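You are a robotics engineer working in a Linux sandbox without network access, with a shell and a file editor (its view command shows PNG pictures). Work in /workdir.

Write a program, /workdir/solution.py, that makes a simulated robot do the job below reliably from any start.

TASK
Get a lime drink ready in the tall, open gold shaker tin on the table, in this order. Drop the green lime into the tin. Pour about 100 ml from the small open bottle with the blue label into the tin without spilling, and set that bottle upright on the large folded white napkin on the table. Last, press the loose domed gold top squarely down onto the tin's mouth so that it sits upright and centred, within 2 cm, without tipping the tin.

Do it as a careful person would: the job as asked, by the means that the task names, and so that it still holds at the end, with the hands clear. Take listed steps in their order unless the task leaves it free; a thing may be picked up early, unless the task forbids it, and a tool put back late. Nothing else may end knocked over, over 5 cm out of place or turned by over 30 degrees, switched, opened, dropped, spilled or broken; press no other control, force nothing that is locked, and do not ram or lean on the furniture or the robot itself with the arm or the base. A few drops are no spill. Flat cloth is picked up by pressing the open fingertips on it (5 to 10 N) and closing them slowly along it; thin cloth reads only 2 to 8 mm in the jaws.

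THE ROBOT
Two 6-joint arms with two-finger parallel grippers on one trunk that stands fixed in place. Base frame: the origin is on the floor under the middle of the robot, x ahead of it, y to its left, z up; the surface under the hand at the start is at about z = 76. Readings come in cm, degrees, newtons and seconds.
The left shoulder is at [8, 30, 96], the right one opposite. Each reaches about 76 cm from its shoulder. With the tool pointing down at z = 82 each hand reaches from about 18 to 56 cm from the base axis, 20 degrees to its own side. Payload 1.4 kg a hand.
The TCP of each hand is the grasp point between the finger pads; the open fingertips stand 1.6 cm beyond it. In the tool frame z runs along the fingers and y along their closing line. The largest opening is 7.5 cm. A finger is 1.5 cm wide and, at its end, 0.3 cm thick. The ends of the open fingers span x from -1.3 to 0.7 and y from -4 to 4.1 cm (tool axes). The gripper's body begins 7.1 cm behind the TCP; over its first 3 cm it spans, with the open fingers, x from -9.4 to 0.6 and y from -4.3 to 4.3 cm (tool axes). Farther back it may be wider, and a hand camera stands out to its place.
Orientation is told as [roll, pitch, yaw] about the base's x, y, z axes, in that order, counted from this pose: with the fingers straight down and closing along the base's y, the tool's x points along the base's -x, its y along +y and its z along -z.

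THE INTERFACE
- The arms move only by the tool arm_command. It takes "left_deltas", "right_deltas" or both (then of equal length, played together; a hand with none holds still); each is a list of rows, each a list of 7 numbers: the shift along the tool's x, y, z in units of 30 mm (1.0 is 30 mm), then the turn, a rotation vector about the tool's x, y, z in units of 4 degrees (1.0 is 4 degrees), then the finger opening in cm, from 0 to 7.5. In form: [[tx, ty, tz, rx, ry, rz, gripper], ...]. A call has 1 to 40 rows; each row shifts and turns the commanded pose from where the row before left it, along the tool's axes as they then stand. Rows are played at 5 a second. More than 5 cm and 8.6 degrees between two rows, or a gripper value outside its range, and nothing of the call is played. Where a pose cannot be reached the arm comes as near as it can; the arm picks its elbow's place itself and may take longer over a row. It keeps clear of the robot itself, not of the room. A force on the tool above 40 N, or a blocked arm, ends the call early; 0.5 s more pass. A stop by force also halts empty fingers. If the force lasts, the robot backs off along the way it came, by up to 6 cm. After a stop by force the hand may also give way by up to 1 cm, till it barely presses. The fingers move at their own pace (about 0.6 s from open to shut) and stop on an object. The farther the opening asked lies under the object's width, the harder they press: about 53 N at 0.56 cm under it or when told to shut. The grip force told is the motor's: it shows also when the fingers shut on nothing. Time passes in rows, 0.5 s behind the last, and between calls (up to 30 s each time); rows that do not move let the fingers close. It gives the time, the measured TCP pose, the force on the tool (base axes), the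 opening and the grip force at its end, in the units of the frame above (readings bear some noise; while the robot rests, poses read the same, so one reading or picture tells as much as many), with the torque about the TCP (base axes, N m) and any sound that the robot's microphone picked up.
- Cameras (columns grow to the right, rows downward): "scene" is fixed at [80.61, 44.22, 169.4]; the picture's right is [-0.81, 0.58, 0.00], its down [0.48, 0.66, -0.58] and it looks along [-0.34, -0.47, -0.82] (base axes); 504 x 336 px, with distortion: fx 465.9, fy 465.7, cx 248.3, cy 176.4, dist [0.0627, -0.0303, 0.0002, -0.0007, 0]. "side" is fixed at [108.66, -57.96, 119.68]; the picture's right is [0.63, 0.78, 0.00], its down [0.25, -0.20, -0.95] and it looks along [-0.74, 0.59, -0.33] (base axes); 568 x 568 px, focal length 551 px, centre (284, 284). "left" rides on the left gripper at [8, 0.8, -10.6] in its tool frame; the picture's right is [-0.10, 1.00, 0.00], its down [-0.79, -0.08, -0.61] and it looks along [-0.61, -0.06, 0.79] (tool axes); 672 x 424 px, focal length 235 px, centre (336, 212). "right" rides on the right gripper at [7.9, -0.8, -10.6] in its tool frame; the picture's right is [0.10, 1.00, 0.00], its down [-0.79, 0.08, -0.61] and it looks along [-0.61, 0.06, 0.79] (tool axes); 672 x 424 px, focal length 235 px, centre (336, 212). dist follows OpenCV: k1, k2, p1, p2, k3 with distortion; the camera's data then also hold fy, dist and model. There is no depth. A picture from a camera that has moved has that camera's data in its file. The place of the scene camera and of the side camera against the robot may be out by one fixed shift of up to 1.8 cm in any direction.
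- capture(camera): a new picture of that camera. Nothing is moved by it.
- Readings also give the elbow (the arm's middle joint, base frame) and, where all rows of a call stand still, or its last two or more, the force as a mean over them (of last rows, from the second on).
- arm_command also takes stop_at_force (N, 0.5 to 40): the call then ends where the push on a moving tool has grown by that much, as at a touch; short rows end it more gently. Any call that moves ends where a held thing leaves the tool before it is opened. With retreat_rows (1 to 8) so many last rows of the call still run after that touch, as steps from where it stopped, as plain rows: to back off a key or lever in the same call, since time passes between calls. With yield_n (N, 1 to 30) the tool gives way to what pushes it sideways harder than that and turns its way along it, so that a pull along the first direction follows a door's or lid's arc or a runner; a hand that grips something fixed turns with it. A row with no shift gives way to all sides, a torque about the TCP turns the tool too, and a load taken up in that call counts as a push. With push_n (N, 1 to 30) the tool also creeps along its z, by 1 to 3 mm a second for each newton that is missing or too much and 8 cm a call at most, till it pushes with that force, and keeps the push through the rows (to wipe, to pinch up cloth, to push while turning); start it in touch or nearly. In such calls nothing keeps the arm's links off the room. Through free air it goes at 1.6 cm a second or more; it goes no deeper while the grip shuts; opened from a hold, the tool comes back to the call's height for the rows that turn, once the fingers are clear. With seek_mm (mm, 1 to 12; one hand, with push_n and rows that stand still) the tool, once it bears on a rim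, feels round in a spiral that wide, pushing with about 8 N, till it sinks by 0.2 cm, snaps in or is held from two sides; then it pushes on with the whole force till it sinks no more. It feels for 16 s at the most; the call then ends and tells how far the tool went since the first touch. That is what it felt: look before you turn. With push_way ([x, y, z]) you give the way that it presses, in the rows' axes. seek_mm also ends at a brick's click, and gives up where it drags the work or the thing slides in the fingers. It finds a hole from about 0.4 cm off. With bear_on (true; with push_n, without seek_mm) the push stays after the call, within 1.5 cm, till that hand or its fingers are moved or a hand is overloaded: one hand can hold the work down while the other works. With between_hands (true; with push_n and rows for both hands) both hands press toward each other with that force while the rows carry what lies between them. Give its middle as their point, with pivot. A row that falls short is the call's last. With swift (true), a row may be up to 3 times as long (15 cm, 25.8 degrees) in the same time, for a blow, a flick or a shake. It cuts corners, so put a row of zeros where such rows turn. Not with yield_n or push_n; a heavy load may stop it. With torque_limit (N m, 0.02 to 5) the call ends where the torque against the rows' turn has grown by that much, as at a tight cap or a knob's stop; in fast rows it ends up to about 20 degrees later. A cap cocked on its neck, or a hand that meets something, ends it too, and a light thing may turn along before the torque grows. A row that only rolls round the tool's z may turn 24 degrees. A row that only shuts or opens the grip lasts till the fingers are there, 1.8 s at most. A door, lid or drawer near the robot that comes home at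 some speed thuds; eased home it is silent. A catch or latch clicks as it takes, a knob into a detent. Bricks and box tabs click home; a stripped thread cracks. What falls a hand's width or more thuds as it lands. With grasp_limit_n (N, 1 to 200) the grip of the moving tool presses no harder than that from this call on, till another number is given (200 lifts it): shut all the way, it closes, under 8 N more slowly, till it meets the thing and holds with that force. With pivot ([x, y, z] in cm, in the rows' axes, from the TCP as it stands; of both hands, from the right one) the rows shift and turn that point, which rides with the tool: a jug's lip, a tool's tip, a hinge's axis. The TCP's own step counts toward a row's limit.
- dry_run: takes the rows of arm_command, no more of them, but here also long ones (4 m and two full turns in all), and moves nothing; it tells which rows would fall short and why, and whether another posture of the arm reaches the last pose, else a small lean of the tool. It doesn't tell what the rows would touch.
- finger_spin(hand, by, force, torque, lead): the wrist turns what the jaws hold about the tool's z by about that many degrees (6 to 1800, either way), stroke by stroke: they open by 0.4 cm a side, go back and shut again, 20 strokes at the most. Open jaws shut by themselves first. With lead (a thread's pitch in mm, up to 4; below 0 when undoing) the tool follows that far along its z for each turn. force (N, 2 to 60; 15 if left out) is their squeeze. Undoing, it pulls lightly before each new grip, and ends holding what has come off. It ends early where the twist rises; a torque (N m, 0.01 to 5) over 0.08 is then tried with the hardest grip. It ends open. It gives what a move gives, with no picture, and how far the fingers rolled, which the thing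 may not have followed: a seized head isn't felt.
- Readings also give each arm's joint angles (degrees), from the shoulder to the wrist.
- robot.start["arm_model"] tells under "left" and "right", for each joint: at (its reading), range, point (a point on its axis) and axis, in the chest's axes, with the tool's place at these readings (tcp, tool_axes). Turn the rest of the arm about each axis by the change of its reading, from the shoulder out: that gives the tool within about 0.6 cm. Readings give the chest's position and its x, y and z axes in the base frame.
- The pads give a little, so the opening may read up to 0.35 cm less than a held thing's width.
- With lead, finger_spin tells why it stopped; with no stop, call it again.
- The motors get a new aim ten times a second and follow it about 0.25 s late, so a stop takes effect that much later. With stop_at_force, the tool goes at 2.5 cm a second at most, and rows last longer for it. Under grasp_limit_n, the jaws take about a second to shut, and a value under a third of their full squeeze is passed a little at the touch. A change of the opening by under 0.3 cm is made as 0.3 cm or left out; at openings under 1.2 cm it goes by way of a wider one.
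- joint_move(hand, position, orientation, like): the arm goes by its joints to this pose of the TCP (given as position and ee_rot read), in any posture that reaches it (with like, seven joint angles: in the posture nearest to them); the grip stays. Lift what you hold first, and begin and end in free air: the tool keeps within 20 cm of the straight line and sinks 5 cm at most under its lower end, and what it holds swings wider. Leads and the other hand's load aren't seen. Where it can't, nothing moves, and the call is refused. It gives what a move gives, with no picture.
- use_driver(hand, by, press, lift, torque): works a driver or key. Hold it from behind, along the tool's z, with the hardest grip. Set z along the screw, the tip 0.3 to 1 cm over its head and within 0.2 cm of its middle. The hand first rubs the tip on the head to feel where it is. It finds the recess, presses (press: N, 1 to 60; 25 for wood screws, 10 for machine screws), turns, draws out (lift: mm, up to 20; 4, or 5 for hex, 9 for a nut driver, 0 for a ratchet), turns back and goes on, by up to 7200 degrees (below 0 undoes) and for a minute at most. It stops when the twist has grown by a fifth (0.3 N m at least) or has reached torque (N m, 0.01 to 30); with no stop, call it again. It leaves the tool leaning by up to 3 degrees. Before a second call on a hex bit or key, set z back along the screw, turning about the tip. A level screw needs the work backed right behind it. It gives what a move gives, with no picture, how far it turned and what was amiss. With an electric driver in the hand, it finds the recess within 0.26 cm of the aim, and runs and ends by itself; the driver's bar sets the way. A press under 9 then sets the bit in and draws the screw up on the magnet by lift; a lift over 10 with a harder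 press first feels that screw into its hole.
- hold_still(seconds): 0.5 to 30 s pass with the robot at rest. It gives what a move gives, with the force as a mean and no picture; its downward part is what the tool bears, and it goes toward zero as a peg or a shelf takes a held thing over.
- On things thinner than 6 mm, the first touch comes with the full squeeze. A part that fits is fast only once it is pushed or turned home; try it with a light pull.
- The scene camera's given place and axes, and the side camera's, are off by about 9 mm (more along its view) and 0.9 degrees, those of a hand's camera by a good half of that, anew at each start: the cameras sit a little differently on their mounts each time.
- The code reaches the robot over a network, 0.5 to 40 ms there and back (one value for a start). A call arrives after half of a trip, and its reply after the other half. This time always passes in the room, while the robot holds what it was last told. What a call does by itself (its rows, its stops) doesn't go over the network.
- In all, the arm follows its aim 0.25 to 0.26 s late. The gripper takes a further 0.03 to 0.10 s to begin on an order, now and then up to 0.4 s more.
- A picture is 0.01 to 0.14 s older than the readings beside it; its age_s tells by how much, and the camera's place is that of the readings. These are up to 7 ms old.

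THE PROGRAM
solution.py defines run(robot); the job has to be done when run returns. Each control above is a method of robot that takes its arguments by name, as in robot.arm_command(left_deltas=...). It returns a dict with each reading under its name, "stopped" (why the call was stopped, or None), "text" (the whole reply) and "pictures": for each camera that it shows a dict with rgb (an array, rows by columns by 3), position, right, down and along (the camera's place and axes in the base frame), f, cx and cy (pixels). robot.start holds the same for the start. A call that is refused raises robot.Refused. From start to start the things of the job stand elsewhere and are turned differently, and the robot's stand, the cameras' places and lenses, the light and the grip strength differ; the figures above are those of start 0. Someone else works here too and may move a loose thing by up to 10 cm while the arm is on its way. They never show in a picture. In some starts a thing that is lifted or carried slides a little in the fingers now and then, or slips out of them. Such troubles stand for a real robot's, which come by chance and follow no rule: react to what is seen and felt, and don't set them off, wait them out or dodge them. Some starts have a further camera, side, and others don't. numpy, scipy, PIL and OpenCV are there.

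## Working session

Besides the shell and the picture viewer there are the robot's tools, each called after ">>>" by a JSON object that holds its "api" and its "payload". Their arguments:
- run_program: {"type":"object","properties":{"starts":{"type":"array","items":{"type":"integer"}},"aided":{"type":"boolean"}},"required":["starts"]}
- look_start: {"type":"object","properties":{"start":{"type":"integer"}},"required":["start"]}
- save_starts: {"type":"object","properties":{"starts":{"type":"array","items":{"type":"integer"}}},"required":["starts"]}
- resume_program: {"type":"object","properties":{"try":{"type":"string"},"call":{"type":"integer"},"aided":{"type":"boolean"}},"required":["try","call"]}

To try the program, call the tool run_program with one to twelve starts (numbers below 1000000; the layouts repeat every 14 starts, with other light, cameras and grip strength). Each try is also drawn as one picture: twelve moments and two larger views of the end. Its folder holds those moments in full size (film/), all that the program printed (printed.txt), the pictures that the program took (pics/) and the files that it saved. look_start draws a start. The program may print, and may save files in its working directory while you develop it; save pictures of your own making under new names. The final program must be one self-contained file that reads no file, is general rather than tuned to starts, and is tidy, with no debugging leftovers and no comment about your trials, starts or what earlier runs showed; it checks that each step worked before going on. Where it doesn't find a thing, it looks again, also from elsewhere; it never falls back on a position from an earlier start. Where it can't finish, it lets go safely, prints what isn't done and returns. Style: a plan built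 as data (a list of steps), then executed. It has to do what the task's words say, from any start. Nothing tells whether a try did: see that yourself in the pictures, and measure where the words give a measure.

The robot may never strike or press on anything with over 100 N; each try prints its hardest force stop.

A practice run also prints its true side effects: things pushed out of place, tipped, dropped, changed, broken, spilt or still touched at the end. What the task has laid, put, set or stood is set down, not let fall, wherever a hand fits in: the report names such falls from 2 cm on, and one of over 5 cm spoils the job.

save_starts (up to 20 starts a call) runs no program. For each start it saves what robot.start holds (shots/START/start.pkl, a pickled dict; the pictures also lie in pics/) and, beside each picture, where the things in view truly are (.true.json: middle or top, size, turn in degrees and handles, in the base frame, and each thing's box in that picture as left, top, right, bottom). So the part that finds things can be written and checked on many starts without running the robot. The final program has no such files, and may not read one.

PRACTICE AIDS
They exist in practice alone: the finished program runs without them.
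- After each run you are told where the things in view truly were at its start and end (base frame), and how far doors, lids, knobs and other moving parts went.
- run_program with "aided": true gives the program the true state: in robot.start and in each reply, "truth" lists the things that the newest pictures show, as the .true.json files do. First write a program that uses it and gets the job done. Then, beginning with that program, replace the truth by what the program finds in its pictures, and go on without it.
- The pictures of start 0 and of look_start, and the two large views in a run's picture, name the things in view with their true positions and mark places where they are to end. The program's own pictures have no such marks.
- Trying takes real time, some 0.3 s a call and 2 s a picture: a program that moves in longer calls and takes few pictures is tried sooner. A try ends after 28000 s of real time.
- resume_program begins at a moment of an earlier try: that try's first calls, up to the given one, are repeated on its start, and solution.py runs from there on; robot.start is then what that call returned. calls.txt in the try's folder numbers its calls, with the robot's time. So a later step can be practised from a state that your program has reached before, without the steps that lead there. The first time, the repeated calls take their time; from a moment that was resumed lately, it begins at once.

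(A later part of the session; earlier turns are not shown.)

```bash
cd /workdir && cat src/d_vision.py src/e_scene.py src/e_soda.py
```

```text
# ---------------------------------------------------------------------------------------------- seeing

WORK_AREA = ((24.0, 88.0), (-48.0, 48.0))
GLASS_RANGE = 50.0      # from farther off the bottle's lines are too fine to go by
FAINT_EDGE = 0.012      # change of log colour per pixel that half counts as an edge
EDGE_DOUBT = 0.3        # pixels by which blur may move a whole outline in or out


def sample(image, pixels):
    """Values of a picture between its pixels."""
    flat = pixels.reshape(-1, 2).astype(np.float32)
    padded = np.resize(flat, (len(flat) // 512 + 1, 512, 2))
    values = cv2.remap(image, padded, None, cv2.INTER_LINEAR, borderMode=cv2.BORDER_REPLICATE)
    return values.reshape(-1, *image.shape[2:])[:len(flat)].reshape(pixels.shape[:-1] + image.shape[2:])


def ramp(values, low, high):
    return np.clip((values - low) / (high - low), 0, 1)


@dataclass
class Sighting:
    """What one picture tells of a thing's pose: a quadratic cost around the pose that was fitted."""
    kind: str
    seen: np.ndarray        # in the camera's frame
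    curvature: np.ndarray
    slope: np.ndarray
    support: float          # the share of the outline that the picture bears out
    match: float            # the same, of that part of the outline which nothing hides


class View:
    """A picture of a hand's camera, and the search for known shapes in it."""

    def __init__(self, picture, arm, arms):
        self.camera = arm.tool() @ arm.mount
        self.focus, self.centre = picture["f"], np.array([picture["cx"], picture["cy"]]) - 0.5
        self.colour = cv2.GaussianBlur(picture["rgb"].astype(np.float32), (0, 0), 0.7)
        self.size = np.array(self.colour.shape[1::-1])
        self.arm_depth = self.depth_of_arms(arms)
        self.depth = self.arm_depth
        logs = np.log(self.colour + 8)
        if arm.tint is None:
            arm.tint = self.table_tint(logs)
        red, green, blue = np.moveaxis(logs - arm.tint, -1, 0)
        warm, greenish = (red + green) / 2 - blue, cv2.GaussianBlur(green - red, (0, 0), 0.8)
        plain = 1 - ramp(warm, 0.2, 0.4)
        gold = (1 - plain) * ramp(greenish, 0.08, 0.0)
        self.cue = {"tin": gold, "top": gold, "lime": (1 - plain) * ramp(greenish, 0.02, 0.1),
                    "napkin": 2.5 * green + 2 * plain * warm, "bottle": 14 * plain * greenish.clip(0, 0.12),
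                    "label": blue - red, "soda": cv2.GaussianBlur(green - 0.39 * red - 0.61 * blue, (0, 0), 0.6)}
        layers = np.dstack([(red + green + blue) / 3, 2 * (red - green), 1.2 * (blue - green)]).astype(np.float32)
        across, down = (cv2.Sobel(layers, -1, *way, scale=1 / 8) for way in ((1, 0), (0, 1)))
        grain = np.dstack([(across ** 2 - down ** 2).sum(2), (2 * across * down).sum(2)])
        self.grain = [cv2.GaussianBlur(grain, (0, 0), blur) for blur in (0.6, 1.0, 1.5)]

    def depth_of_arms(self, arms):
        """For a coarse grid of pixels, how far off an arm blocks the view."""
        grid = np.stack(np.meshgrid(*[np.arange(2, size, 4) for size in self.size]), -1)
        rays = unit(np.dstack([(grid - self.centre) / self.focus, np.ones(grid.shape[:2])])).astype(np.float32)
        depth = np.full(grid.shape[:2], np.inf, np.float32)
        for arm in arms:
            middles, radii = arm_balls(arm, arm.joints, bare=True)
            for middle, radius in zip(moved(np.linalg.inv(self.camera), middles), radii):
                distance = np.linalg.norm(middle)
                if distance > radius + 3.5:
                    depth[(rays @ middle > np.sqrt(distance ** 2 - radius ** 2)) & (depth > distance)] = distance
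        return depth

    def table_tint(self, logs):
        """The table's colour in this camera, by which all colours are judged."""
        spots = np.array(list(itertools.product(range(35, 70), range(-35, 35), [TABLE_Z])))
        spots = moved(np.linalg.inv(self.camera), spots)
        return np.median(sample(logs, self.pixels(spots[self.shows(spots)])), 0)

    def pixels(self, points):
        return points[..., :2] / np.maximum(points[..., 2:], 0.1) * self.focus + self.centre

    def shows(self, points):
        """Whether points in the camera's frame are in the picture with nothing known before them."""
        pixels = self.pixels(points)
        cells = np.clip(pixels, 0, self.size - 1).astype(int) // 4
        inside = ((pixels > 4) & (pixels < self.size - 5)).all(-1) & (points[..., 2] > 1)
        return inside & (np.linalg.norm(points, axis=-1) < self.depth[cells[..., 1], cells[..., 0]])

    def hide_behind(self, things, kind):
        """Take account of the things that may cover one of this kind, or blend with it."""
        self.depth = self.arm_depth.copy()
        for thing in things:
            seen = np.linalg.inv(self.camera) @ thing.pose()
            alike = self.cue[thing.kind] is self.cue[kind]
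            if thing.kind in (kind, "napkin"):
                continue
            cover = np.zeros(self.depth.shape, np.uint8)
            for part in SHAPES[thing.kind].parts:
                points = moved(seen, part)
                pixels = self.pixels(points[points[:, 2] > 1]).clip(-2000, 2000)
                if len(pixels) > 2:
                    cv2.fillConvexPoly(cover, cv2.convexHull((pixels / 4).astype(np.int32)), 1)
            distance = 0 if alike else np.linalg.norm(moved(seen, Z * SHAPES[thing.kind].height / 2))
            covered = cv2.dilate(cover, np.ones((3, 3))) > 0
            self.depth[covered] = np.minimum(self.depth[covered], distance)

    def outline(self, parts, seen, count=100):
        """Points of a shape that lie on its outline in the picture, and the outward directions there."""
        hulls = []
        for part in parts:
            points = moved(seen, part)
            part, points = part[points[:, 2] > 1], points[points[:, 2] > 1]
            if len(part) > 2:
                ring = cv2.convexHull(self.pixels(points).astype(np.float32), returnPoints=False)[:, 0]
                hulls.append((part[ring], self.pixels(points[ring])))
        sides = [np.roll(corners, -1, 0) - corners for _, corners in hulls]
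        outward = [unit(side[:, ::-1] * [1, -1]) for side in sides]
        steps = [np.linalg.norm(np.roll(corners, -1, 0) - corners, axis=1) + 1e-9 for corners, _ in hulls]
        spacing = sum(step.sum() for step in steps) / count
        found = [np.zeros((0, 5))]
        for number, (corners, _) in enumerate(hulls):
            ends = np.r_[0, np.cumsum(steps[number])]
            along = np.arange(spacing / 2, ends[-1], spacing)
            side = np.searchsorted(ends, along) - 1
            share = ((along - ends[side]) / steps[number][side])[:, None]
            points = corners[side] * (1 - share) + np.roll(corners, -1, 0)[side] * share
            beyond = self.pixels(moved(seen, points)) + 1.5 * outward[number][side]
            free = np.ones(len(points), bool)
            for (_, polygon), normals in zip(hulls, outward):
                free &= (beyond @ normals.T - (polygon * normals).sum(1)).max(1) > 1.0
            found.append(np.c_[points, outward[number][side]][free])
        found = np.vstack(found)
        return found[:, :3], found[:, 3:]

    def lines(self, kind, seen):
        """The outline of a thing, and the rings that show through glass."""
        found = [self.outline(SHAPES[kind].parts, seen)]
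        for radius, height, faintness in SHAPES[kind].rings:
            points = lathed((radius, height))[::faintness]
            along = self.pixels(moved(seen, points + 0.01 * np.cross(Z, points))) - self.pixels(moved(seen, points))
            found.append((points, unit(along[:, ::-1] * [1, -1])))
        return [np.vstack(part) for part in zip(*found)]

    def line_evidence(self, pixels, normals, blur=0):
        """From -1 to 1: whether there are lines or edges of any colour across these directions."""
        grain = sample(self.grain[blur], pixels)
        x, y = normals[..., 0], normals[..., 1]
        return (grain[..., 0] * (x * x - y * y) + grain[..., 1] * 2 * x * y) / (
            np.hypot(grain[..., 0], grain[..., 1]) + FAINT_EDGE ** 2)

    def sweep(self, kind, seen, spread):
        """The pose within a spread at which a glass thing's lines agree best with the picture."""
        draws = np.random.default_rng(0).standard_normal((2000, 6)) @ np.linalg.cholesky(spread).T
        cost = np.linalg.inv(spread)
        best = np.zeros((1, 6))
        for width, blur, count in ((1.0, 2, 2000), (0.25, 1, 1000), (0.1, 0, 600)):
            points, normals = self.lines(kind, seen @ nudge(best[0]))
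            changes = np.resize(best, (count, 6)) + width * draws[:count] * np.linspace(0.1, 1.2, count)[:, None]
            turns = Rotation.from_rotvec(changes[:, :3], degrees=True).as_matrix()
            placed = moved(seen, points @ np.swapaxes(turns, 1, 2) + changes[:, None, 3:])
            shown = self.shows(placed)
            evidence = (self.line_evidence(self.pixels(placed), normals, blur) * shown).sum(1)
            oddness = (changes @ cost * changes).sum(1)
            scores = evidence / (shown.sum(1) + 0.2 * len(points)) - 0.002 * oddness - 0.02 * np.minimum(oddness / 2, 1)
            best = changes[np.argsort(-scores)[:count // 100]]
        return seen @ nudge(best[0])

    def shows_label(self, seen):
        """Whether some stretch of the bottle's wall is blue where the label should be."""
        points = moved(seen, lathed(*[(2.6, height) for height in np.linspace(LABEL[0] + 0.6, LABEL[1] - 0.6, 5)]))
        shown = self.shows(points)
        blue = shown * ramp(sample(self.cue["label"], self.pixels(points)), 0.05, 0.18)
        blue, shown = (uniform_filter1d(values.reshape(5, -1).mean(0), 20, mode="wrap") for values in (blue, shown))
        return (blue / (shown + 0.05)).max() > 0.3

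    def contrast(self, kind, points, normals, margin):
        """For sets of outline points: how much more the inside looks like the thing than the outside does."""
        pixels, step = self.pixels(points), normals * (margin * self.focus / np.maximum(points[..., 2:], 5))
        cue, shown = self.cue[kind], self.shows(points)
        rise = np.clip(sample(cue, pixels - step) - sample(cue, pixels + step), -1, 1)
        return (rise * shown).sum(-1) / (shown.sum(-1) + 0.25 * shown.shape[-1] + 1e-9)

    def search(self, kind, area):
        """The likeliest places for a thing on a stretch of the table, the best first."""
        shape, from_base = SHAPES[kind], np.linalg.inv(self.camera)
        parts = shape.parts[:1] if kind == "bottle" else shape.parts
        offsets = np.array(list(itertools.product(np.arange(-3.6, 4, 0.8), np.arange(-3.6, 4, 0.8), [0])))
        turns = {"napkin": range(0, 90, 10), "lime": range(0, 180, 45)}.get(kind, [0])
        found = []
        for x, y in itertools.product(*[np.arange(low + 4, high, 8) for low, high in area]):
            middle = moved(from_base, [x, y, TABLE_Z + shape.height / 2])
            if middle[2] < 5 or (np.abs(self.pixels(middle) - self.centre) > 0.6 * self.size).any():
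                continue
            for turn in turns:
                place = pose(turned(Z * turn), (x, y, TABLE_Z))
                points, normals = self.outline(parts, from_base @ place, 48)
                points = moved(from_base @ place, points) + (offsets @ from_base[:3, :3].T)[:, None]
                scores = self.contrast(kind, points, normals, 1.2 if kind == "napkin" else 0.7)
                found.append((scores.max(), shifted(place, offsets[scores.argmax()])))
        best = []
        for score, place in sorted(found, key=lambda entry: -entry[0]):
            if score > 0.2 and all(np.linalg.norm(place[:3, 3] - other[:3, 3]) > 4 for other in best):
                best.append(place)
        return best[:3]

    def edges(self, kind, pixels, normals, reach):
        """How far along each normal the thing's edge lies, and whether there is one."""
        steps = np.arange(-reach - 2, reach + 2.1, 0.5)
        if SHAPES[kind].rings:
            evidence = self.line_evidence(pixels[:, None] + normals[:, None] * steps[:, None], normals[:, None]).clip(0)
            weights = evidence ** 4 * np.exp(-0.5 * (steps / reach) ** 2) + 1e-9
            return weights @ steps / weights.sum(1), evidence[:, np.abs(steps) < 1].max(1) > 0.4
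        cue = sample(self.cue[kind], pixels[:, None] + normals[:, None] * steps[:, None])
        fall, steps = cue[:, :-6] - cue[:, 6:], steps[3:-3]
        best = (fall.clip(None, 1.2) * np.exp(-0.4 * (steps / reach) ** 2)).argmax(1)
        offsets = steps[best]
        for _ in range(2):
            across = offsets[:, None] + np.arange(-3, 3.1, 0.25)
            colours = sample(self.colour, pixels[:, None] + normals[:, None] * across[..., None])
            colours = colours - colours[:, -5:-2].mean(1, keepdims=True)
            inside = colours[:, 2:5].mean(1, keepdims=True)
            share = (colours * inside).sum(-1) / ((inside ** 2).sum(-1) + 1e-6)
            offsets = offsets + share[:, 4:-4].clip(0, 1).sum(1) * 0.25 - 2.125
        return offsets, fall[np.arange(len(best)), best] > 0.25

    def fit(self, kind, start, spread, reaches):
        """Fit a shape to the picture, from a pose in the base frame with so much spread (a covariance).

        Each round looks for edges within one of the reaches, which are in pixels.
        """
        first = seen = np.linalg.inv(self.camera) @ start
        if SHAPES[kind].rings:
            seen, reaches = self.sweep(kind, seen, spread), (2, 2, 2)
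        for reach in reaches:
            points, normals = self.lines(kind, seen)
            placed = moved(seen, points)
            shown = self.shows(placed)
            if shown.sum() < 0.25 * len(points) + 1:
                return None
            points, normals, placed = points[shown], normals[shown], placed[shown]
            offsets, found = self.edges(kind, self.pixels(placed), normals, reach)
            rise = np.c_[normals, -(normals * placed[:, :2]).sum(1) / placed[:, 2]] * self.focus / placed[:, 2:]
            rise = rise @ seen[:3, :3]
            slopes = np.c_[np.radians(np.cross(points, rise)), rise, np.ones(len(points))]
            noise, change = max(0.4, reach / 5), np.zeros(7)
            prior = np.linalg.inv(block_diag(spread, EDGE_DOUBT ** 2))
            drift = np.r_[change_between(first, seen), 0]
            for scale in (reach, 2 * noise, 1.5 * noise):
                misses = offsets - slopes @ change
                weights = 0.15 * found / noise ** 2 / (1 + (misses / scale) ** 2) ** 2
                curvature, slope = slopes.T * weights @ slopes, -slopes.T @ (weights * offsets)
                change = np.linalg.solve(curvature + prior, -slope - prior @ drift)
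            last, seen = seen, seen @ nudge(change[:6])
        fitting = (found & (np.abs(offsets - slopes @ change) < max(1.0, 0.09 * self.focus / placed[:, 2].mean()))).sum()
        flaws = np.diag(np.r_[0.2, 0.2, SHAPES[kind].twist, 0.02, 0.02, 0.02, EDGE_DOUBT] ** 2)
        if SHAPES[kind].rings:
            if np.linalg.norm(moved(last, 8 * Z)) > GLASS_RANGE or not self.shows_label(last):
                return None
            fitting = 1.45 * self.line_evidence(self.pixels(placed), normals).sum()
            away = last[:3, 3] @ last[:3, :3]
            flaws[3:6, 3:6] += np.outer(away, away) * 0.03 ** 2 + np.eye(3) * 0.08 ** 2
        soften = np.linalg.inv(np.eye(7) + curvature @ flaws)
        return Sighting(kind, last, (soften @ curvature)[:6, :6], (soften @ slope)[:6],
                        fitting / len(shown), fitting / shown.sum())
# ---------------------------------------------------------------------------------------------- keeping track

SHOT_DOUBT = np.array([0.15] * 3 + [0.07] * 3)          # of the camera's pose in any one picture
ON_TABLE = np.array([0.05, 0.05, 0.05, 6.0, 6.0, 0.02])
IN_HAND = np.array([1.0, 5.0, 1.0, 0.8, 0.08, 0.8])
# Pairs of the least support and match that will do for a thing where it was, and for one found elsewhere.
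TRACKED = {"bottle": [(0.45, 0.45)], "napkin": [(0.3, 0.7)], "other": [(0.4, 0.6), (0.25, 0.8)]}
FOUND = {"bottle": [(0.65, 0.65)], "napkin": [(0.65, 0.65)], "other": [(0.65, 0.65), (0.45, 0.88)]}


def doubt_of(thing):
    """How little is known of a thing's pose once it may have been moved."""
    doubt = (IN_HAND if thing.holder else ON_TABLE).copy()
    if SHAPES[thing.kind].twist:
        doubt[2] = 40
    return doubt


def meets(sighting, demands):
    return sighting is not None and any(sighting.support > support and sighting.match > match
                                        for support, match in demands.get(sighting.kind, demands["other"]))


class Scene:
    """A Kalman filter over the arms' errors and the things' poses, fed with the hand cameras' pictures."""

    def __init__(self, rig):
        self.rig, self.things = rig, rig.things
        sizes = {**{hand: len(ARM_DOUBT) for hand in rig.arms}, **{kind: 6 for kind in SHAPES}, "shot": 6}
        ends = np.cumsum(list(sizes.values()))
        self.slots = {name: slice(end - size, end) for (name, size), end in zip(sizes.items(), ends)}
        self.spread = np.eye(ends[-1])
        for hand in rig.arms:
            self.renew(hand, ARM_DOUBT)

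    def renew(self, name, doubt):
        slot = self.slots[name]
        self.spread[slot] = self.spread[:, slot] = 0
        self.spread[slot, slot] = np.diag(doubt ** 2)

    def loosen(self, name, doubt):
        self.spread[self.slots[name], self.slots[name]] += np.diag(np.asarray(doubt) ** 2)

    def forget(self, kind):
        thing = self.things.pop(kind, None)
        if thing and thing.holder:
            thing.holder.held, thing.holder.load = None, np.zeros(3)

    def put(self, kind, place, holder=None, doubt=None):
        """Take a thing to be about here from now on."""
        self.forget(kind)
        thing = self.things[kind] = Thing(kind, place, holder)
        if holder:
            holder.held = thing
        self.renew(kind, doubt_of(thing) if doubt is None else np.asarray(doubt))

    def slopes(self, arm, thing):
        """How a thing would move before an arm's camera with each of the filter's unknowns."""
        frame = thing.pose()
        slopes = np.zeros((len(self.spread), 6))
        slopes[self.slots[thing.kind]] = nudging(thing.holder.tool() if thing.holder else pose(place=frame[:3, 3]), frame)
        slopes[self.slots[arm.hand]] = -arm.slopes(frame)
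        if thing.holder:
            slopes[self.slots[thing.holder.hand]][:12] += thing.holder.slopes(frame)[:12]
        if thing.holder is not arm:
            slopes[self.slots["shot"]] = -nudging(arm.tool() @ arm.mount, frame)
        return slopes

    def apply(self, change):
        for hand, arm in self.rig.arms.items():
            arm.set_errors(arm.errors + change[self.slots[hand]])
        for kind, thing in self.things.items():
            thing.place = nudge(change[self.slots[kind]], thing.place[:3, 3] * (not thing.holder)) @ thing.place

    def weigh(self, arm, sightings, spread, done):
        """The best further change, the spread after it, and how badly the sightings then fit."""
        curvature = np.linalg.inv(spread)
        slope, cost = curvature @ done, done @ curvature @ done
        camera = arm.tool() @ arm.mount
        for sighting in sightings:
            thing = self.things[sighting.kind]
            shot = nudge(done[self.slots["shot"]] * (thing.holder is not arm))
            miss = change_between(camera @ shot @ sighting.seen, thing.pose())
            slopes = self.slopes(arm, thing)
            curvature = curvature + slopes @ sighting.curvature @ slopes.T
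            slope = slope + slopes @ (sighting.curvature @ miss + sighting.slope)
            cost += miss @ (sighting.curvature @ miss + 2 * sighting.slope)
        change = -np.linalg.solve(curvature, slope)
        return change, np.linalg.inv(curvature), cost + slope @ change

    def absorb(self, arm, sightings):
        """Update the filter; a thing that fits badly counts as moved if it is held or well seen, else as mistaken."""
        def loosened(kind):
            extra = np.zeros(len(done))
            extra[self.slots[kind]] = doubt_of(self.things[kind]) ** 2
            return spread + np.diag(extra)

        spread, done = self.spread, np.zeros(len(self.spread))
        while sightings:
            cost = self.weigh(arm, sightings, spread, done)[2]
            options = [(12, sightings, loosened(sighting.kind), sighting.kind) for sighting in sightings
                       if self.things[sighting.kind].holder or meets(sighting, FOUND)]
            options += [(30, [s for s in sightings if s is not sighting], spread, sighting.kind) for sighting in sightings]
            costs = [price + self.weigh(arm, kept, wider, done)[2] for price, kept, wider, _ in options]
            if min(costs) > cost:
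                break
            price, sightings, spread, kind = options[int(np.argmin(costs))]
            DEBUG.say("   ", "moved" if price < 20 else "dropped", kind, round(cost, 1), round(min(costs) - price, 1))  #DBG
        for _ in range(3):
            change, self.spread, _ = self.weigh(arm, sightings, spread, done)
            self.apply(change)
            done += change
        return sightings

    def sight(self, view, arm, thing, doubt, loose=True):
        """Fit a thing to a picture, from where it is within a doubt (a covariance); with loose, it may have shifted."""
        slot, spread = self.slots[thing.kind], self.spread.copy()
        spread[slot] = spread[:, slot] = 0
        spread[slot, slot] = doubt + loose * np.diag(np.minimum(doubt_of(thing), [9, 9, 30, 2, 2, 2]) ** 2)
        slopes = self.slopes(arm, thing)
        spread = slopes.T @ spread @ slopes + np.diag([0.5] * 3 + [0.2] * 3) ** 2
        sighting = view.fit(thing.kind, thing.pose(), spread, (14, 10, 7, 5, 3, 2, 2) if loose else (4, 3, 2, 2))
        self.tried.append(sighting)  #DBG
        return sighting

    def track(self, view, arm, thing):
        """A sighting of a thing where it was, or near there if that fits clearly better; None if neither will do."""
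        doubt = self.spread[self.slots[thing.kind], self.slots[thing.kind]]
        sighting = self.sight(view, arm, thing, doubt, loose=False)
        if not sighting or sighting.match < 0.9:
            other = self.sight(view, arm, thing, doubt)
            if not sighting or other and other.match > sighting.match + 0.1:
                sighting = other
        return sighting if meets(sighting, TRACKED) else None

    def find(self, view, arm, kind):
        """Look for a thing where it was, and if it is not there, all around."""
        view.hide_behind(self.things.values(), kind)
        known = self.things.get(kind)
        if known and known.holder:
            return None if SHAPES[kind].rings else self.track(view, arm, known)
        tracked, area = None, WORK_AREA
        if known and not known.lost:
            tracked, area = self.track(view, arm, known), [(middle - 12, middle + 12) for middle in known.place[:2, 3]]
            if tracked and tracked.match > 0.7:
                return tracked
        sighting, least = tracked, tracked.support + 0.1 if tracked else 0
        for place in view.search(kind, area) + ([known.place] if known and known.lost else []):
            other = self.sight(view, arm, Thing(kind, place), 0)
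            if meets(other, FOUND) and other.support > least:
                sighting, found, least = other, place, other.support
        if sighting is not tracked and (not known or known.lost or np.linalg.norm((found - known.place)[:3, 3]) > 3):
            DEBUG.say("    found", kind, found[:3, 3], round(sighting.support, 2))  #DBG
            self.put(kind, found)
        return sighting

    def look(self, arm, kinds):
        """Take a picture with an arm's camera and learn from it; gives the view and the things that it showed."""
        view = View(self.rig.robot.capture(camera=arm.hand)["pictures"][arm.hand], arm, self.rig.arms.values())
        self.tried = []  #DBG
        self.loosen(arm.hand, 0.02 * ARM_DOUBT)
        seen = []
        for glass in (False, True):
            self.renew("shot", SHOT_DOUBT)
            sightings = [self.find(view, arm, kind) for kind in kinds if bool(SHAPES[kind].rings) == glass]
            seen += [sighting.kind for sighting in self.absorb(arm, [s for s in sightings if s])]
            view.camera = arm.tool() @ arm.mount
        DEBUG.look(self, view, arm, seen)  #DBG
        return view, seen
# ---------------------------------------------------------------------------------------------- the soda

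SLICE = 0.05
HEIGHTS = np.arange(0.8, SHAPES["bottle"].height, SLICE)
BORE = np.interp(HEIGHTS, (9.4, 10.0, 10.7, 12.8, 13.1), (2.55, 2.43, 2.15, 1.25, 1.0))      # the bottle's inner radius
VOLUMES = np.cumsum(np.pi * BORE ** 2) * SLICE                                             # ml up to each height
HEAD = 0.3              # how far the soda stands above the lip when it has stopped running


def kept_at(tilt):
    """The ml that stay in the bottle at a tilt."""
    sine, cosine = np.sin(np.radians(tilt)), np.cos(np.radians(tilt))
    chord = np.clip((BORE[-1] - ((SHAPES["bottle"].height - HEIGHTS) * cosine + HEAD) / sine) / BORE, -1, 1)
    return (BORE ** 2 * (np.arccos(chord) - chord * np.sqrt(1 - chord ** 2))).sum() * SLICE


def tilt_keeping(amount):
    tilts = np.arange(100.0, 60.0, -0.5)
    return np.interp(amount, [kept_at(tilt) for tilt in tilts], tilts)


def rings_seen(view, place, angles):
    """Points (height by angle from the near side) inside the bottle's wall, their pixels and outward normals."""
    seen = np.linalg.inv(view.camera) @ place
    around = np.radians(heading(np.linalg.inv(seen)[:3, 3]) + angles)
    points = np.stack([np.outer(BORE, np.cos(around)), np.outer(BORE, np.sin(around)), np.outer(HEIGHTS, around * 0 + 1)], -1)
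    pixels = view.pixels(moved(seen, points))
    normals = unit(np.gradient(pixels, axis=1)[..., ::-1] * [1, -1])
    normals *= np.sign((normals * (pixels - pixels.mean(1, keepdims=True))).sum(-1, keepdims=True))
    return view.shows(moved(seen, points)), pixels, normals


def surface_evidence(view, place):
    """For each height: how much a picture from above shows the soda's surface there, as a greenish disc."""
    angles = np.arange(0, 360, 7.5)
    shown, pixels, normals = rings_seen(view, place, angles)
    weights = shown * np.cos(np.radians(angles)) ** 2
    inside, outside = (sample(view.cue["soda"], pixels + reach * normals) for reach in (-1.7, 1.7))
    evidence = view.line_evidence(pixels, normals) + 1.5 * np.clip((inside - outside) / 0.07, -1, 1)
    return (evidence * weights).sum(1) / (weights.sum(1) + 4) - 0.3 * np.exp(-((HEIGHTS - LABEL[1]) / 0.3) ** 2)


def waterline_evidence(view, place):
    """For each height: how much a close picture from the side shows a level line there, beside the label."""
    _, pixels, normals = rings_seen(view, place, np.arange(-60, 61, 4))
    under_edge = np.abs(HEIGHTS - LABEL[1] + 0.35) < 0.16
    bare = sample(view.cue["label"], pixels[under_edge]).mean(0) < 0.15
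    return view.line_evidence(pixels, normals) @ bare / (bare.sum() + 2)


def amount_shown(evidence, lowest, highest, least):
    """The ml at the best level between two heights; None if there is too little evidence for any."""
    evidence = np.where((HEIGHTS > lowest) & (HEIGHTS < highest), evidence, -1)
    return VOLUMES[evidence.argmax()] if evidence.max() > least else None
```

```bash
cd /workdir && cat src/f_motion.py
```

```text
# ---------------------------------------------------------------------------------------------- moving

BENCH_FRONT, BENCH_TOP = 15.0, 90.0         # the beam that the arms stand on
FAR_SIDE = 71.0                             # beyond it may stand tall things that are not kept track of
MOST_LEAD = 4.0                             # a command much farther ahead of the tool counts as a blocked arm
# The margins that a route should keep, and how fast they should grow per cm from its ends.
MARGINS, GROWTH = np.array([4.0, 14.0, 0.0]), np.array([0.15, 0.35, 0.0])


def joint_line(start, end):
    return np.linspace(start, end, int(np.abs(end - start).max() / 3) + 2)


class Rig:
    """Moves the arms along paths of joint values, clear of the things that are known."""

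    def __init__(self, robot):
        self.robot = robot
        self.arms = {hand: Arm(hand, robot.start) for hand in ("left", "right")}
        self.things = {}
        self.thuds = 0
        self.note(robot.start)

    def note(self, reading):
        self.reading = reading
        self.thuds += "thud" in reading.get("text", "")
        for hand, arm in self.arms.items():
            arm.joints = arm.inverse(read_pose(reading, hand))
            arm.opening = reading[hand + "_grip_width"]

    def other(self, arm):
        return self.arms["left" if arm.hand == "right" else "right"]

    def gap(self, points, ignore=()):
        """How far points are from the bench, the table and the things that stand on it."""
        gaps = [np.maximum(points[..., 0] - BENCH_FRONT, points[..., 2] - BENCH_TOP)]
        if "table" not in ignore:
            gaps.append(points[..., 2] - TABLE_Z)
        for kind, thing in self.things.items():
            if kind not in ignore and not thing.holder:
                offset = points - thing.place[:3, 3]
                for radius, height in SHAPES[kind].drums:
                    beside, above = np.hypot(offset[..., 0], offset[..., 1]) - radius, offset[..., 2] - height
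                    gaps.append(np.hypot(beside.clip(0), above.clip(0)) + np.maximum(beside, above).clip(None, 0))
        return np.min(gaps, 0)

    def margins(self, arm, joints, ignore=(), opening=None):
        """For each set of joint values: an arm's gap to all else, its height over the table, its way to the far side.

        Besides kinds of things, ignore may name the table, the arm's load, and the other arm, which is then
        taken to be parked.
        """
        middles, radii = arm_balls(arm, joints, opening, bare="load" in ignore)
        other = self.other(arm)
        other_middles, other_radii = arm_balls(other, other.home if "arm" in ignore else other.joints)
        apart = (cdist(middles.reshape(-1, 3), other_middles) - other_radii - 1.5).min(-1).reshape(middles.shape[:-1])
        margins = np.stack([np.minimum(self.gap(middles, ignore), apart), middles[..., 2] - TABLE_Z,
                            FAR_SIDE - middles[..., 0]], -1)
        return np.nan_to_num((margins - radii[:, None]).min(-2), nan=-99.0)

    def rate(self, arm, tools, ignore=(), opening=None, room=0.6):
        """How easily an arm passes through each of several series of poses; minus infinity if it cannot."""
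        joints = arm.solve(np.asarray(tools))
        slack, (gap, _, short) = arm.slack(joints).min(-1), self.margins(arm, joints, ignore, opening).min(-2).T
        ease = np.minimum(gap, 3) + 0.1 * np.minimum(slack, 15) + 0.15 * np.minimum(short, 0)
        return np.where((slack > 2.5) & (gap > room), ease - 0.01 * np.abs(joints[..., 4]).mean(-1), -np.inf)

    def rows(self, arm, path, pace):
        """Rows that lead an arm along a path, softly at both ends; pace is the longest row in cm."""
        path = np.vstack([arm.target, path])
        tools = arm.chain(path)[0]
        turns = np.linalg.norm(turn_of(np.swapaxes(tools[:-1, :3, :3], 1, 2) @ tools[1:, :3, :3]), axis=1)
        shifts = np.linalg.norm(np.diff(tools[:, :3, 3], axis=0), axis=1)
        way = np.r_[0, np.cumsum(np.maximum(shifts, turns / 1.8) + 1e-6)]
        time = np.linspace(0, 1, int(1.5 * way[-1] / pace) + 3)[1:]
        share = time ** 2 * (3 - 2 * time)
        targets = np.stack([np.interp(share * way[-1], way, column) for column in path.T], 1)
        lag = arm.inverse(arm.command) - (arm.target + arm.trim - arm.sag(arm.target))
        rows = []
        for command in arm.chain(targets + arm.trim - arm.sag(targets) + np.outer(1 - share, lag))[0]:
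            step = np.linalg.inv(arm.command) @ command
            count = int(max(np.linalg.norm(step[:3, 3]) / 4.8, np.linalg.norm(turn_of(step)) / 8.4)) + 1
            part = turn_of(step) / count
            rows += [[*(turned(-k * part) @ step[:3, 3] / count / 3), *(part / 4), arm.grip] for k in range(count)]
            arm.command = command
        arm.target = path[-1]
        return rows

    def send(self, arm, rows, **options):
        for first in range(0, len(rows), 40):
            deltas = {arm.hand + "_deltas": np.array(rows[first:first + 40]).tolist()}
            try:
                self.note(self.robot.arm_command(**deltas, **options))
                stopped = self.reading["stopped"]
            except self.robot.Refused as refusal:
                stopped = str(refusal)
            if stopped:
                arm.command = arm.chain(arm.joints)[0]
                arm.target, arm.trim = arm.joints, np.zeros(6)
                arm.slipped |= "left the tool" in stopped
                raise Trouble(stopped)

    def wait(self, seconds):
        self.note(self.robot.hold_still(seconds=seconds))

    def follow(self, arm, path, pace=4.0):
        """Go along a path of joint values and come to rest."""
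        if arm.slack(np.asarray(path)).min() < min(0, arm.slack(arm.target)) - 1:
            raise Trouble(f"the {arm.hand} arm cannot reach that far")
        self.send(arm, self.rows(arm, path, pace) + [[0] * 6 + [arm.grip]])
        DEBUG.move(self, arm, path)  #DBG
        if arm.held and not arm.slipped and arm.opening < arm.width - 0.7:
            arm.slipped = True
            raise Trouble(f"the {arm.held.kind} has slipped in the fingers")
        if np.abs(arm.joints - arm.target).max() > 6:
            self.relax(arm)
            raise Trouble(f"the {arm.hand} arm is held up")

    def relax(self, arm):
        """Stop straining toward the target and stay where the arm has got to."""
        arm.target, arm.trim = arm.joints, np.zeros(6)
        self.send(arm, self.rows(arm, [arm.target], 1.0))

    def glide(self, arm, goal, pace=1.5):
        """Go straight to a pose."""
        self.follow(arm, arm.solve(line(arm.tool(arm.target), goal)), pace)

    def settle(self, arm, within=0.15):
        """Work off what friction and sag have left of the way to the target."""
        for _ in range(4):
            miss = np.linalg.inv(arm.tool()) @ arm.tool(arm.target)
            if np.linalg.norm(miss[:3, 3]) < within and np.linalg.norm(turn_of(miss)) < 5 * within:
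                break
            arm.trim = arm.trim + 0.8 * (arm.target - arm.joints)
            self.follow(arm, [arm.target])

    def lower(self, arm, most):
        """Go down in short steps till the hand stays behind, which means that its load stands on something."""
        for _ in range(int(most / 0.5)):
            DEBUG.say("   lower", (arm.tool() - arm.tool(arm.target))[:3, 3])  #DBG
            if (arm.tool() - arm.tool(arm.target))[2, 3] > 0.7:
                return
            self.glide(arm, shifted(arm.tool(arm.target), -0.5 * Z))

    def press(self, arm, point, force):
        """Press straight down at a point for a moment, by leading the soft joints as far as they give way."""
        arm.load, arm.load_point = Z * force, moved(np.linalg.inv(arm.tool()), point)
        lead = np.linalg.norm((arm.tool(arm.target - arm.sag(arm.target)) - arm.tool(arm.target))[:3, 3])
        with suppress(Trouble):
            for share in (0.5, 1.0, 0.0):
                arm.load = Z * force * share * min(1, MOST_LEAD / lead)
                self.follow(arm, [arm.target])
                DEBUG.say("top pressed", arm.load, lead, self.reading[arm.hand + "_ft_force"])  #DBG
        arm.load = np.zeros(3)
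        self.relax(arm)

    def set_grip(self, arm, opening, force=200):
        arm.grip = opening
        self.send(arm, [[0] * 6 + [opening]] * 6, grasp_limit_n=force)

    @staticmethod
    def stopovers(arm, joints, upright):
        """These joint values, and others above, inward or aside of them from which the way may be freer."""
        tool = arm.tool(joints)
        inward = unit((arm.foot - tool[:3, 3]) * [1, 1, 0])
        stops = arm.solve(np.array([
            nudge(np.r_[Z * swing, 0, 0, 0], arm.foot) @ shifted(tool, Z * up + inward * back)
            for up, back, swing in itertools.product((0, 6, 14), (0, 6, 15), (0, -14, 14))][1:]))
        if not upright:
            stops = np.vstack([stops, arm.home, np.r_[joints[0], arm.home[1:]], np.r_[joints[0], arm.home[1:3], joints[3:]]])
        return np.vstack([joints, stops[arm.slack(stops) > 1]])

    def route(self, arm, goal, upright=False):
        """The legs of a clear way to joint values, or None; with upright, the tool only turns about the vertical."""
        ends = np.array([arm.target, goal])
        tips, at_ends = arm.tool(ends)[:, :3, 3], self.margins(arm, ends)
        if at_ends[1, 0] < 0.3 or arm.slack(goal) < 0:
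            return None
        outs, ins = (self.stopovers(arm, end, upright) for end in ends)
        stops, last = np.vstack([outs, ins]), len(outs)

        @lru_cache(None)
        def leg(one, other, care):
            start, end = stops[one], stops[other]
            path = arm.solve(line(arm.tool(start), arm.tool(end))) if upright else joint_line(start, end)
            if arm.slack(path).min() < min(0, arm.slack(arm.target)) - 0.5:
                return None
            away = cdist(arm.tool(path)[:, :3, 3], tips)[..., None]
            wanted = np.minimum(care * MARGINS, (at_ends - 0.3 + care * GROWTH * away).min(1))
            return path if (self.margins(arm, path) >= wanted).all() else None

        lengths = cdist(stops, stops)
        lengths += 15 * (lengths > 0)
        ways = sorted(itertools.product(range(last), range(last, len(stops))),
                      key=lambda way: lengths[0, way[0]] + lengths[way] + lengths[way[1], last])
        for care, (out, back) in itertools.product((1, 0.4), ways):
            if all(leg(*pair, care) is not None for pair in ((0, out), (back, last), (out, back))):
                return [leg(*pair, care) for pair in ((0, out), (out, back), (back, last)) if lengths[pair] > 0]
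        return None

    def travel(self, arm, goal, upright=False, pace=4.0):
        """Go to joint values by a clear way."""
        legs = self.route(arm, goal, upright)
        if legs is None:
            raise Trouble(f"there is no clear way for the {arm.hand} arm")
        arm.trim = np.zeros(6)
        for path in legs:
            self.follow(arm, path, pace)
```

```bash
cd /workdir && cat src/g_skills.py
```

```text
# ---------------------------------------------------------------------------------------------- handling

@dataclass(frozen=True)
class Grasp:
    height: float           # of the grasp point over the thing's foot
    dips: tuple             # how far below the horizon the fingers may point, the best first
    widths: tuple           # the least and greatest opening that mean that it is well gripped
    force: float
    weight: float           # N, roughly


GRASPS = {
    "lime": Grasp(2.5, (70, 80, 60, 50, 42), (3.8, 6.2), 18, 0.6),
    "bottle": Grasp(8.4, (20,), (4.7, 5.8), 200, 3.0),
    "top": Grasp(7.6, (60, 50, 40, 32, 25), (3.9, 4.9), 200, 0.7),
}
# Where the right camera goes, what it looks at and how it is rolled; the left one mirrors it.
LOOKOUTS = [((30, -38, 110), (58, -8, 78), 30), ((24, -16, 108), (62, -12, 78), -30),
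            ((34, -18, 112), (66, -14, 78), 30), ((24, -40, 104), (44, -16, 78), 0),
            ((20, -12, 108), (42, -22, 78), 0), ((38, -42, 104), (58, -14, 78), 0)]
JUST_GRIPPED = (0.7, 1.2, 0.7, 0.3, 0.08, 0.3)
LOAD_DOUBT = np.r_[0.05, 0.1, 0.1, 0.25, 0.1, 0.1, np.zeros(12)]        # per newton that a hand takes up


def headings(arm, spot, most=80, step=10):
    """Headings from which a hand might come at a spot."""
    return heading(spot - arm.foot) + np.arange(-most, most + 1, step)


def carrying(place, spot, azimuth):
    """The tool pose that has a held thing upright on a spot, with the fingers pointing along a heading."""
    inverse = np.linalg.inv(place)
    return pose(turned(Z * (azimuth + 90 - heading(inverse[:3, 1]))), spot) @ inverse


def ways_out(tool):
    """Directions in which open fingers can leave what they are round, or come to it: backward and upward."""
    azimuth, dip = heading(tool[:3, 1]) - 90, np.degrees(np.arcsin(-tool[2, 2]))
    return [-aimed(azimuth, slope)[:, 2] for slope in (dip - 13, 65)]


class Hands:
    """Finding, taking and setting down things."""

    def __init__(self, robot):
        self.rig = Rig(robot)
        self.scene = Scene(self.rig)
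        self.arms, self.things = list(self.rig.arms.values()), self.rig.things
        self.wanted = list(SHAPES)          # the things that should be in sight
        self.view = None                    # the last picture
        self.taken_from = {}                # for each thing that was picked up: its spot, and the arm's joint values over it
        self.setbacks = 0                   # how often the present step has gone wrong

    def spot(self, kind):
        return self.things[kind].pose()[:3, 3].copy()

    def known(self, *kinds):
        return all(kind in self.things and not self.things[kind].lost for kind in kinds)

    def standing(self, kind):
        return self.known(kind) and not self.things[kind].holder

    def nearest(self, kind):
        """The arms, the one nearer to a thing first."""
        return sorted(self.arms, key=lambda arm: np.linalg.norm(self.spot(kind) - arm.foot))

    def look(self, arm):
        self.view, seen = self.scene.look(arm, self.wanted)
        return seen

    def parked(self):
        return all(np.abs(arm.target - arm.home).max() < 1 for arm in self.arms)

    def park(self, arm):
        if not arm.held:
            self.rig.travel(arm, arm.home)

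    def unfold(self):
        """Straight up from the start pose, for nothing is known yet of what stands near."""
        for arm in self.arms:
            self.rig.glide(arm, shifted(arm.tool(), Z * max(100 - arm.tool()[2, 3], 0)), pace=4)
            self.rig.follow(arm, joint_line(arm.target, arm.home))

    def survey(self, kinds, least=0):
        """Look over the table from one place after another, and at least so many, till these things are found."""
        for number, lookout in enumerate([None] + LOOKOUTS):
            for arm in [arm for arm in self.arms if not arm.held]:
                if number >= least and self.known(*kinds):
                    return
                joints = arm.home
                if lookout:
                    eye, spot = np.array(lookout[:2]) * [1, arm.inward, 1]
                    joints = arm.solve(arm.looking(eye, spot, lookout[2] * arm.inward))
                self.park(self.rig.other(arm))
                if self.rig.route(arm, joints) is not None:
                    self.rig.travel(arm, joints)
                    self.look(arm)
                    self.park(arm)
        if not self.known(*kinds):
            raise Trouble(f"the {' and the '.join(kind for kind in kinds if not self.known(kind))} cannot be found")

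    def viewpoints(self, arm, kind, elevations=(40, 30, 50), distance=27.0, azimuth=None):
        """Joint values from which an arm's camera sees a thing freely, the best first."""
        height = SHAPES[kind].height
        middle = moved(self.things[kind].pose(), Z * height / 2)
        azimuth = (heading(middle - arm.foot) if azimuth is None else azimuth) + 20 * np.sin(2.2 * self.setbacks)
        other = self.rig.other(arm)
        in_the_way, radii = arm_balls(other, other.joints, bare=other.held is self.things[kind])
        tools, costs = [], []
        for course, (rank, elevation), more in itertools.product(headings(arm, middle, 70), enumerate(elevations), (0, 6, 12)):
            eye = middle - aimed(course, elevation)[:, 2] * (distance + more)
            marks = middle + np.outer((-1, 1, 0, 0), np.cross(Z, level(course)) * 3) + np.outer((0, 0, -0.4, 0.5), Z * height)
            sights = np.linspace(eye, marks, 16)
            blocked = (self.rig.gap(sights, (kind, "table")) < 0) | (
                np.linalg.norm(sights[:, :, None] - in_the_way, axis=-1) < radii).any(-1)
            tools.append([arm.looking(eye, middle)])
            costs.append(1.5 * blocked.any(0).sum() + 0.3 * rank + 0.1 * more
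                         + 0.03 * abs((course - azimuth + 180) % 360 - 180))
        scores = self.rig.rate(arm, tools, room=3) - costs
        return [arm.solve(tools[k][0]) for k in np.argsort(-scores) if np.isfinite(scores[k])]

    def inspect(self, arm, kind, **how):
        """Go and look at a thing, if need be from a second place; tells whether it was seen."""
        tried = []
        for joints in self.viewpoints(arm, kind, **how)[:25]:
            if len(tried) < 2 and all(np.abs(joints - other).max() > 25 for other in tried):
                if self.rig.route(arm, joints) is not None:
                    tried.append(joints)
                    self.rig.travel(arm, joints)
                    if kind in self.look(arm):
                        return True
        return False

    def locate(self, kind, arm, **how):
        """Make sure where a thing is now, if possible with this arm's camera."""
        self.survey([kind])
        self.park(self.rig.other(arm))
        if not self.inspect(arm, kind, **how) and kind not in self.look(self.rig.other(arm)):
            self.things[kind].lost = True
            self.survey([kind])

    def confirm(self, kind, arm, expected, must_see=True):
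        """Raise unless a thing that an arm is coming to is still where it was expected."""
        watcher = self.rig.other(arm)
        seen = kind in self.look(arm) + self.look(watcher)
        if not seen:
            seen = self.inspect(watcher, kind)
            self.park(watcher)
        if np.linalg.norm(self.spot(kind) - expected) > 1.2:
            raise Trouble(f"the {kind} is no longer where it was")
        if must_see and not seen:
            raise Trouble(f"the {kind} cannot be seen")

    def grasp_pose(self, kind, azimuth, dip):
        return pose(aimed(azimuth, dip), self.spot(kind) + Z * GRASPS[kind].height)

    def choose_grasp(self, kind, onward):
        """The arm, heading, dip and way out for a grasp; onward rates what the arm could then do with the thing."""
        options = []
        for arm, (rank, dip) in itertools.product(self.arms, enumerate(GRASPS[kind].dips)):
            choices = list(itertools.product(headings(arm, self.spot(kind), 100, 5), (0, 1)))
            grasps = [self.grasp_pose(kind, azimuth, dip) for azimuth, _ in choices]
            series = [[shifted(grasp, ways_out(grasp)[way] * distance) for distance in (8, 6, 4, 2, 0)]
                      + [shifted(grasp, Z * height) for height in (3, 6, 10)] for grasp, (_, way) in zip(grasps, choices)]
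            azimuths, ways = np.array(choices).T
            scores = self.rig.rate(arm, series, (kind, "table", "arm"), FULL_OPENING) - 0.15 * rank - 0.3 * ways
            if SHAPES[kind].twist:
                scores -= np.sin(np.radians(azimuths - heading(self.things[kind].place[:3, 0]))) ** 2
            best = scores.argmax()
            if np.isfinite(scores[best]):
                ease = max(onward(arm, np.linalg.inv(grasps[best]) @ self.things[kind].place), -30)
                options.append((scores[best] + ease, arm, azimuths[best], dip, ways_out(grasps[best])[int(ways[best])]))
        if not options:
            raise Trouble(f"the {kind} cannot be gripped where it stands")
        return max(options, key=lambda option: option[0])[1:]

    def reach_for(self, kind, onward):
        """Bring the open fingers round a thing in short moves, looking after each; gives the arm."""
        self.survey([kind])
        looked = []
        while True:
            arm, azimuth, dip, way = self.choose_grasp(kind, onward)
            if arm in looked:
                break
            self.locate(kind, arm, azimuth=azimuth)
            looked.append(arm)
        DEBUG.say("grasp", kind, arm.hand, round(azimuth), dip, way)  #DBG
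        self.park(self.rig.other(arm))
        expected = self.spot(kind)

        def short_of_it(distance):
            return shifted(self.grasp_pose(kind, azimuth, dip), way * distance)

        distances = [12, 8, 4.5, 2, 0]
        if not np.isfinite(self.rig.rate(arm, [[short_of_it(12), short_of_it(10)]], ("table",))[0]):
            distances.remove(12)
        self.rig.travel(arm, arm.solve(short_of_it(distances[0])))
        for distance in distances:
            self.rig.glide(arm, short_of_it(distance))
            if distance == 0:
                self.rig.settle(arm)
            self.scene.loosen(kind, [0, 0, 0, 0.1, 0.1, 0])
            self.confirm(kind, arm, expected, must_see=self.setbacks < 3)
            if not np.isfinite(self.rig.rate(arm, [line(arm.tool(), short_of_it(0))], (kind, "table"), room=0)[0]):
                raise Trouble(f"something is in the way to the {kind}")
        return arm

    def grip(self, arm, kind):
        grasp = GRASPS[kind]
        self.rig.set_grip(arm, 0.0, grasp.force)
        if not grasp.widths[0] < arm.opening < grasp.widths[1]:
            self.things[kind].lost = True
            raise Trouble(f"the fingers did not close on the {kind}")

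    def hold(self, kind, onward):
        """The arm that holds a thing, which is picked up if need be."""
        if kind in self.things and self.things[kind].holder:
            return self.things[kind].holder
        arm = self.reach_for(kind, onward)
        grasp, standing = GRASPS[kind], self.things[kind].place
        self.taken_from[kind] = self.spot(kind), arm.solve(shifted(arm.tool(), Z * 10))
        self.grip(arm, kind)
        # The pads centre the thing and set its axis square to their closing line.
        place = np.linalg.inv(arm.tool()) @ standing
        middle, axis = moved(place, Z * grasp.height), place[:3, 2]
        DEBUG.say("gripped", kind, arm.opening, "off centre", middle, "square", np.degrees(axis[1]).round(2))  #DBG
        place = nudge(np.r_[np.degrees(np.cross(axis, -Y * axis[1])), -Y * middle[1]], middle) @ place
        self.scene.put(kind, place, arm, np.add(JUST_GRIPPED, [0, 0, SHAPES[kind].twist, 0, 0, 0]))
        arm.width, arm.slipped = arm.opening, False
        arm.load, arm.load_point = -Z * grasp.weight, moved(place, Z * 0.4 * SHAPES[kind].height)
        self.scene.loosen(arm.hand, LOAD_DOUBT * grasp.weight)
        for height, pace in ((4, 0.4), (3, 0.6), (3, 1.5)):
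            self.rig.glide(arm, shifted(arm.tool(arm.target), Z * height), pace)
        self.look(arm)
        return arm

    def best_placing(self, arm, place, spots, ignore=()):
        """The ease, spot and heading with which an arm can best put down what it holds so; early spots are better."""
        options = [(number, azimuth, way) for number, spot in enumerate(spots)
                   for azimuth in headings(arm, spot, 70, 5) for way in (0, 1)]
        tools = [carrying(place, spots[number], azimuth) for number, azimuth, _ in options]
        series = [[shifted(tool, Z * height) for height in (6, 3, 0)]
                  + [shifted(tool, ways_out(tool)[way] * distance) for distance in (2, 4, 8)]
                  for tool, (_, _, way) in zip(tools, options)]
        scores = self.rig.rate(arm, series, ignore + ("table", "load", "arm"), FULL_OPENING)
        scores -= [0.25 * number + 0.3 * way for number, _, way in options]
        number, azimuth, _ = options[scores.argmax()]
        return scores.max(), spots[number], azimuth

    def open_hand(self, arm):
        if arm.grip < FULL_OPENING:
            self.rig.set_grip(arm, min(arm.opening + 0.6, FULL_OPENING))
            self.rig.set_grip(arm, FULL_OPENING)

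    def withdraw(self, arm):
        """Open the fingers and draw them back from what they are round."""
        self.open_hand(arm)
        tool = arm.tool(arm.target)
        near = tuple(kind for kind in self.things if np.linalg.norm((tool[:3, 3] - self.spot(kind))[:2]) < 6.5
                     and tool[2, 3] < self.spot(kind)[2] + SHAPES[kind].height + 3)
        if near:
            series = [[shifted(tool, way * distance * share) for share in (0.25, 0.5, 1)]
                      for distance in (8, 4) for way in ways_out(tool) + [Z]]
            scores = self.rig.rate(arm, series, near + ("table",), room=0) - [0, 0.3, 1, 5, 5, 5]
            if np.isfinite(scores.max()):
                self.rig.glide(arm, series[scores.argmax()][-1])

    def let_go(self, arm, height):
        """Hand the weight over to what the thing stands on, which is so high, and open the fingers."""
        kind = arm.held.kind
        arm.load = np.zeros(3)
        self.rig.relax(arm)
        DEBUG.say("let go", kind, self.spot(kind), round(lean_of(arm.held.pose()), 1), DEBUG.truth(self, kind))  #DBG
        self.scene.put(kind, pose(place=(*self.spot(kind)[:2], height)), doubt=(0.3, 0.3, 0.3, 0.6, 0.6, 0.2))
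        self.scene.loosen(arm.hand, LOAD_DOUBT * GRASPS[kind].weight)
        self.open_hand(arm)

    def set_down(self, arm, spot, azimuth, check=lambda: None):
        """Stand what an arm holds upright on a spot; check is called on the way down."""
        def above(height):
            return carrying(arm.held.place, spot + Z * height, azimuth)

        self.rig.travel(arm, arm.solve(above(6)), upright=True, pace=2.5)
        check()
        self.rig.glide(arm, above(2))
        self.rig.settle(arm, 0.25)
        check()
        self.rig.glide(arm, above(0.5), pace=0.4)
        self.rig.lower(arm, 3)
        self.let_go(arm, spot[2])
        self.withdraw(arm)

    def put_aside(self, arm, *first):
        """Stand what an arm holds on one of these spots if it is free, or else on a roomy one that both arms reach."""
        def room(spot):
            return min(np.linalg.norm((spot - thing.place[:3, 3])[:2]) - 6 * (kind == "napkin")
                       for kind, thing in self.things.items() if not thing.holder)

        grid = np.array(list(itertools.product(range(38, 57, 3), range(-24, 25, 4), [TABLE_Z])))
        spots = [*first, *sorted(grid, key=lambda spot: 0.25 * abs(spot[1]) - min(room(spot), 17))]
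        self.park(self.rig.other(arm))
        ease, spot, azimuth = self.best_placing(arm, arm.held.place, [spot for spot in spots if room(spot) > 9][:10])
        if not np.isfinite(ease):
            raise Trouble(f"there is no room to put the {arm.held.kind} down")
        self.set_down(arm, spot, azimuth)

    def need_reach(self, arm, ease, goal):
        """Where an arm cannot take what it holds to its goal, put it down to be gripped anew."""
        if not np.isfinite(ease):
            self.put_aside(arm)
            raise Trouble(f"the {goal} is out of the {arm.hand} arm's reach")

    def abandon(self, arm):
        """Put what has slipped back where it came from, by feel, unless it has fallen; it must then be looked for."""
        thing, (spot, above) = arm.held, self.taken_from[arm.held.kind]
        with suppress(Trouble):
            self.rig.wait(1)
            if arm.opening > 1.5:
                if np.linalg.norm((self.spot(thing.kind) - spot)[:2]) > 2:
                    thing.place = thing.place @ pose(place=Z * (GRASPS[thing.kind].height - SHAPES[thing.kind].height))
                    self.rig.travel(arm, above, upright=True, pace=2.5)
                self.rig.lower(arm, arm.tool()[2, 3] - spot[2] - GRASPS[thing.kind].height + 2)
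        self.let_go(arm, TABLE_Z)
        self.things[thing.kind].lost = True

    def recover(self):
        """Deal with what has slipped, and bring the hands back out of the way."""
        for arm in self.arms * 2:
            with suppress(Trouble):
                if arm.held and arm.slipped:
                    self.abandon(arm)
                if arm.held:
                    self.rig.travel(arm, self.taken_from[arm.held.kind][1], upright=True, pace=2.5)
                elif self.things:
                    self.withdraw(arm)
                    self.park(arm)

    def give_up(self):
        """Put back whatever is held, and bring the hands clear."""
        for arm in self.arms * 2:
            if arm.held:
                with suppress(Trouble):
                    self.put_aside(arm, self.taken_from[arm.held.kind][0])
            self.recover()
```

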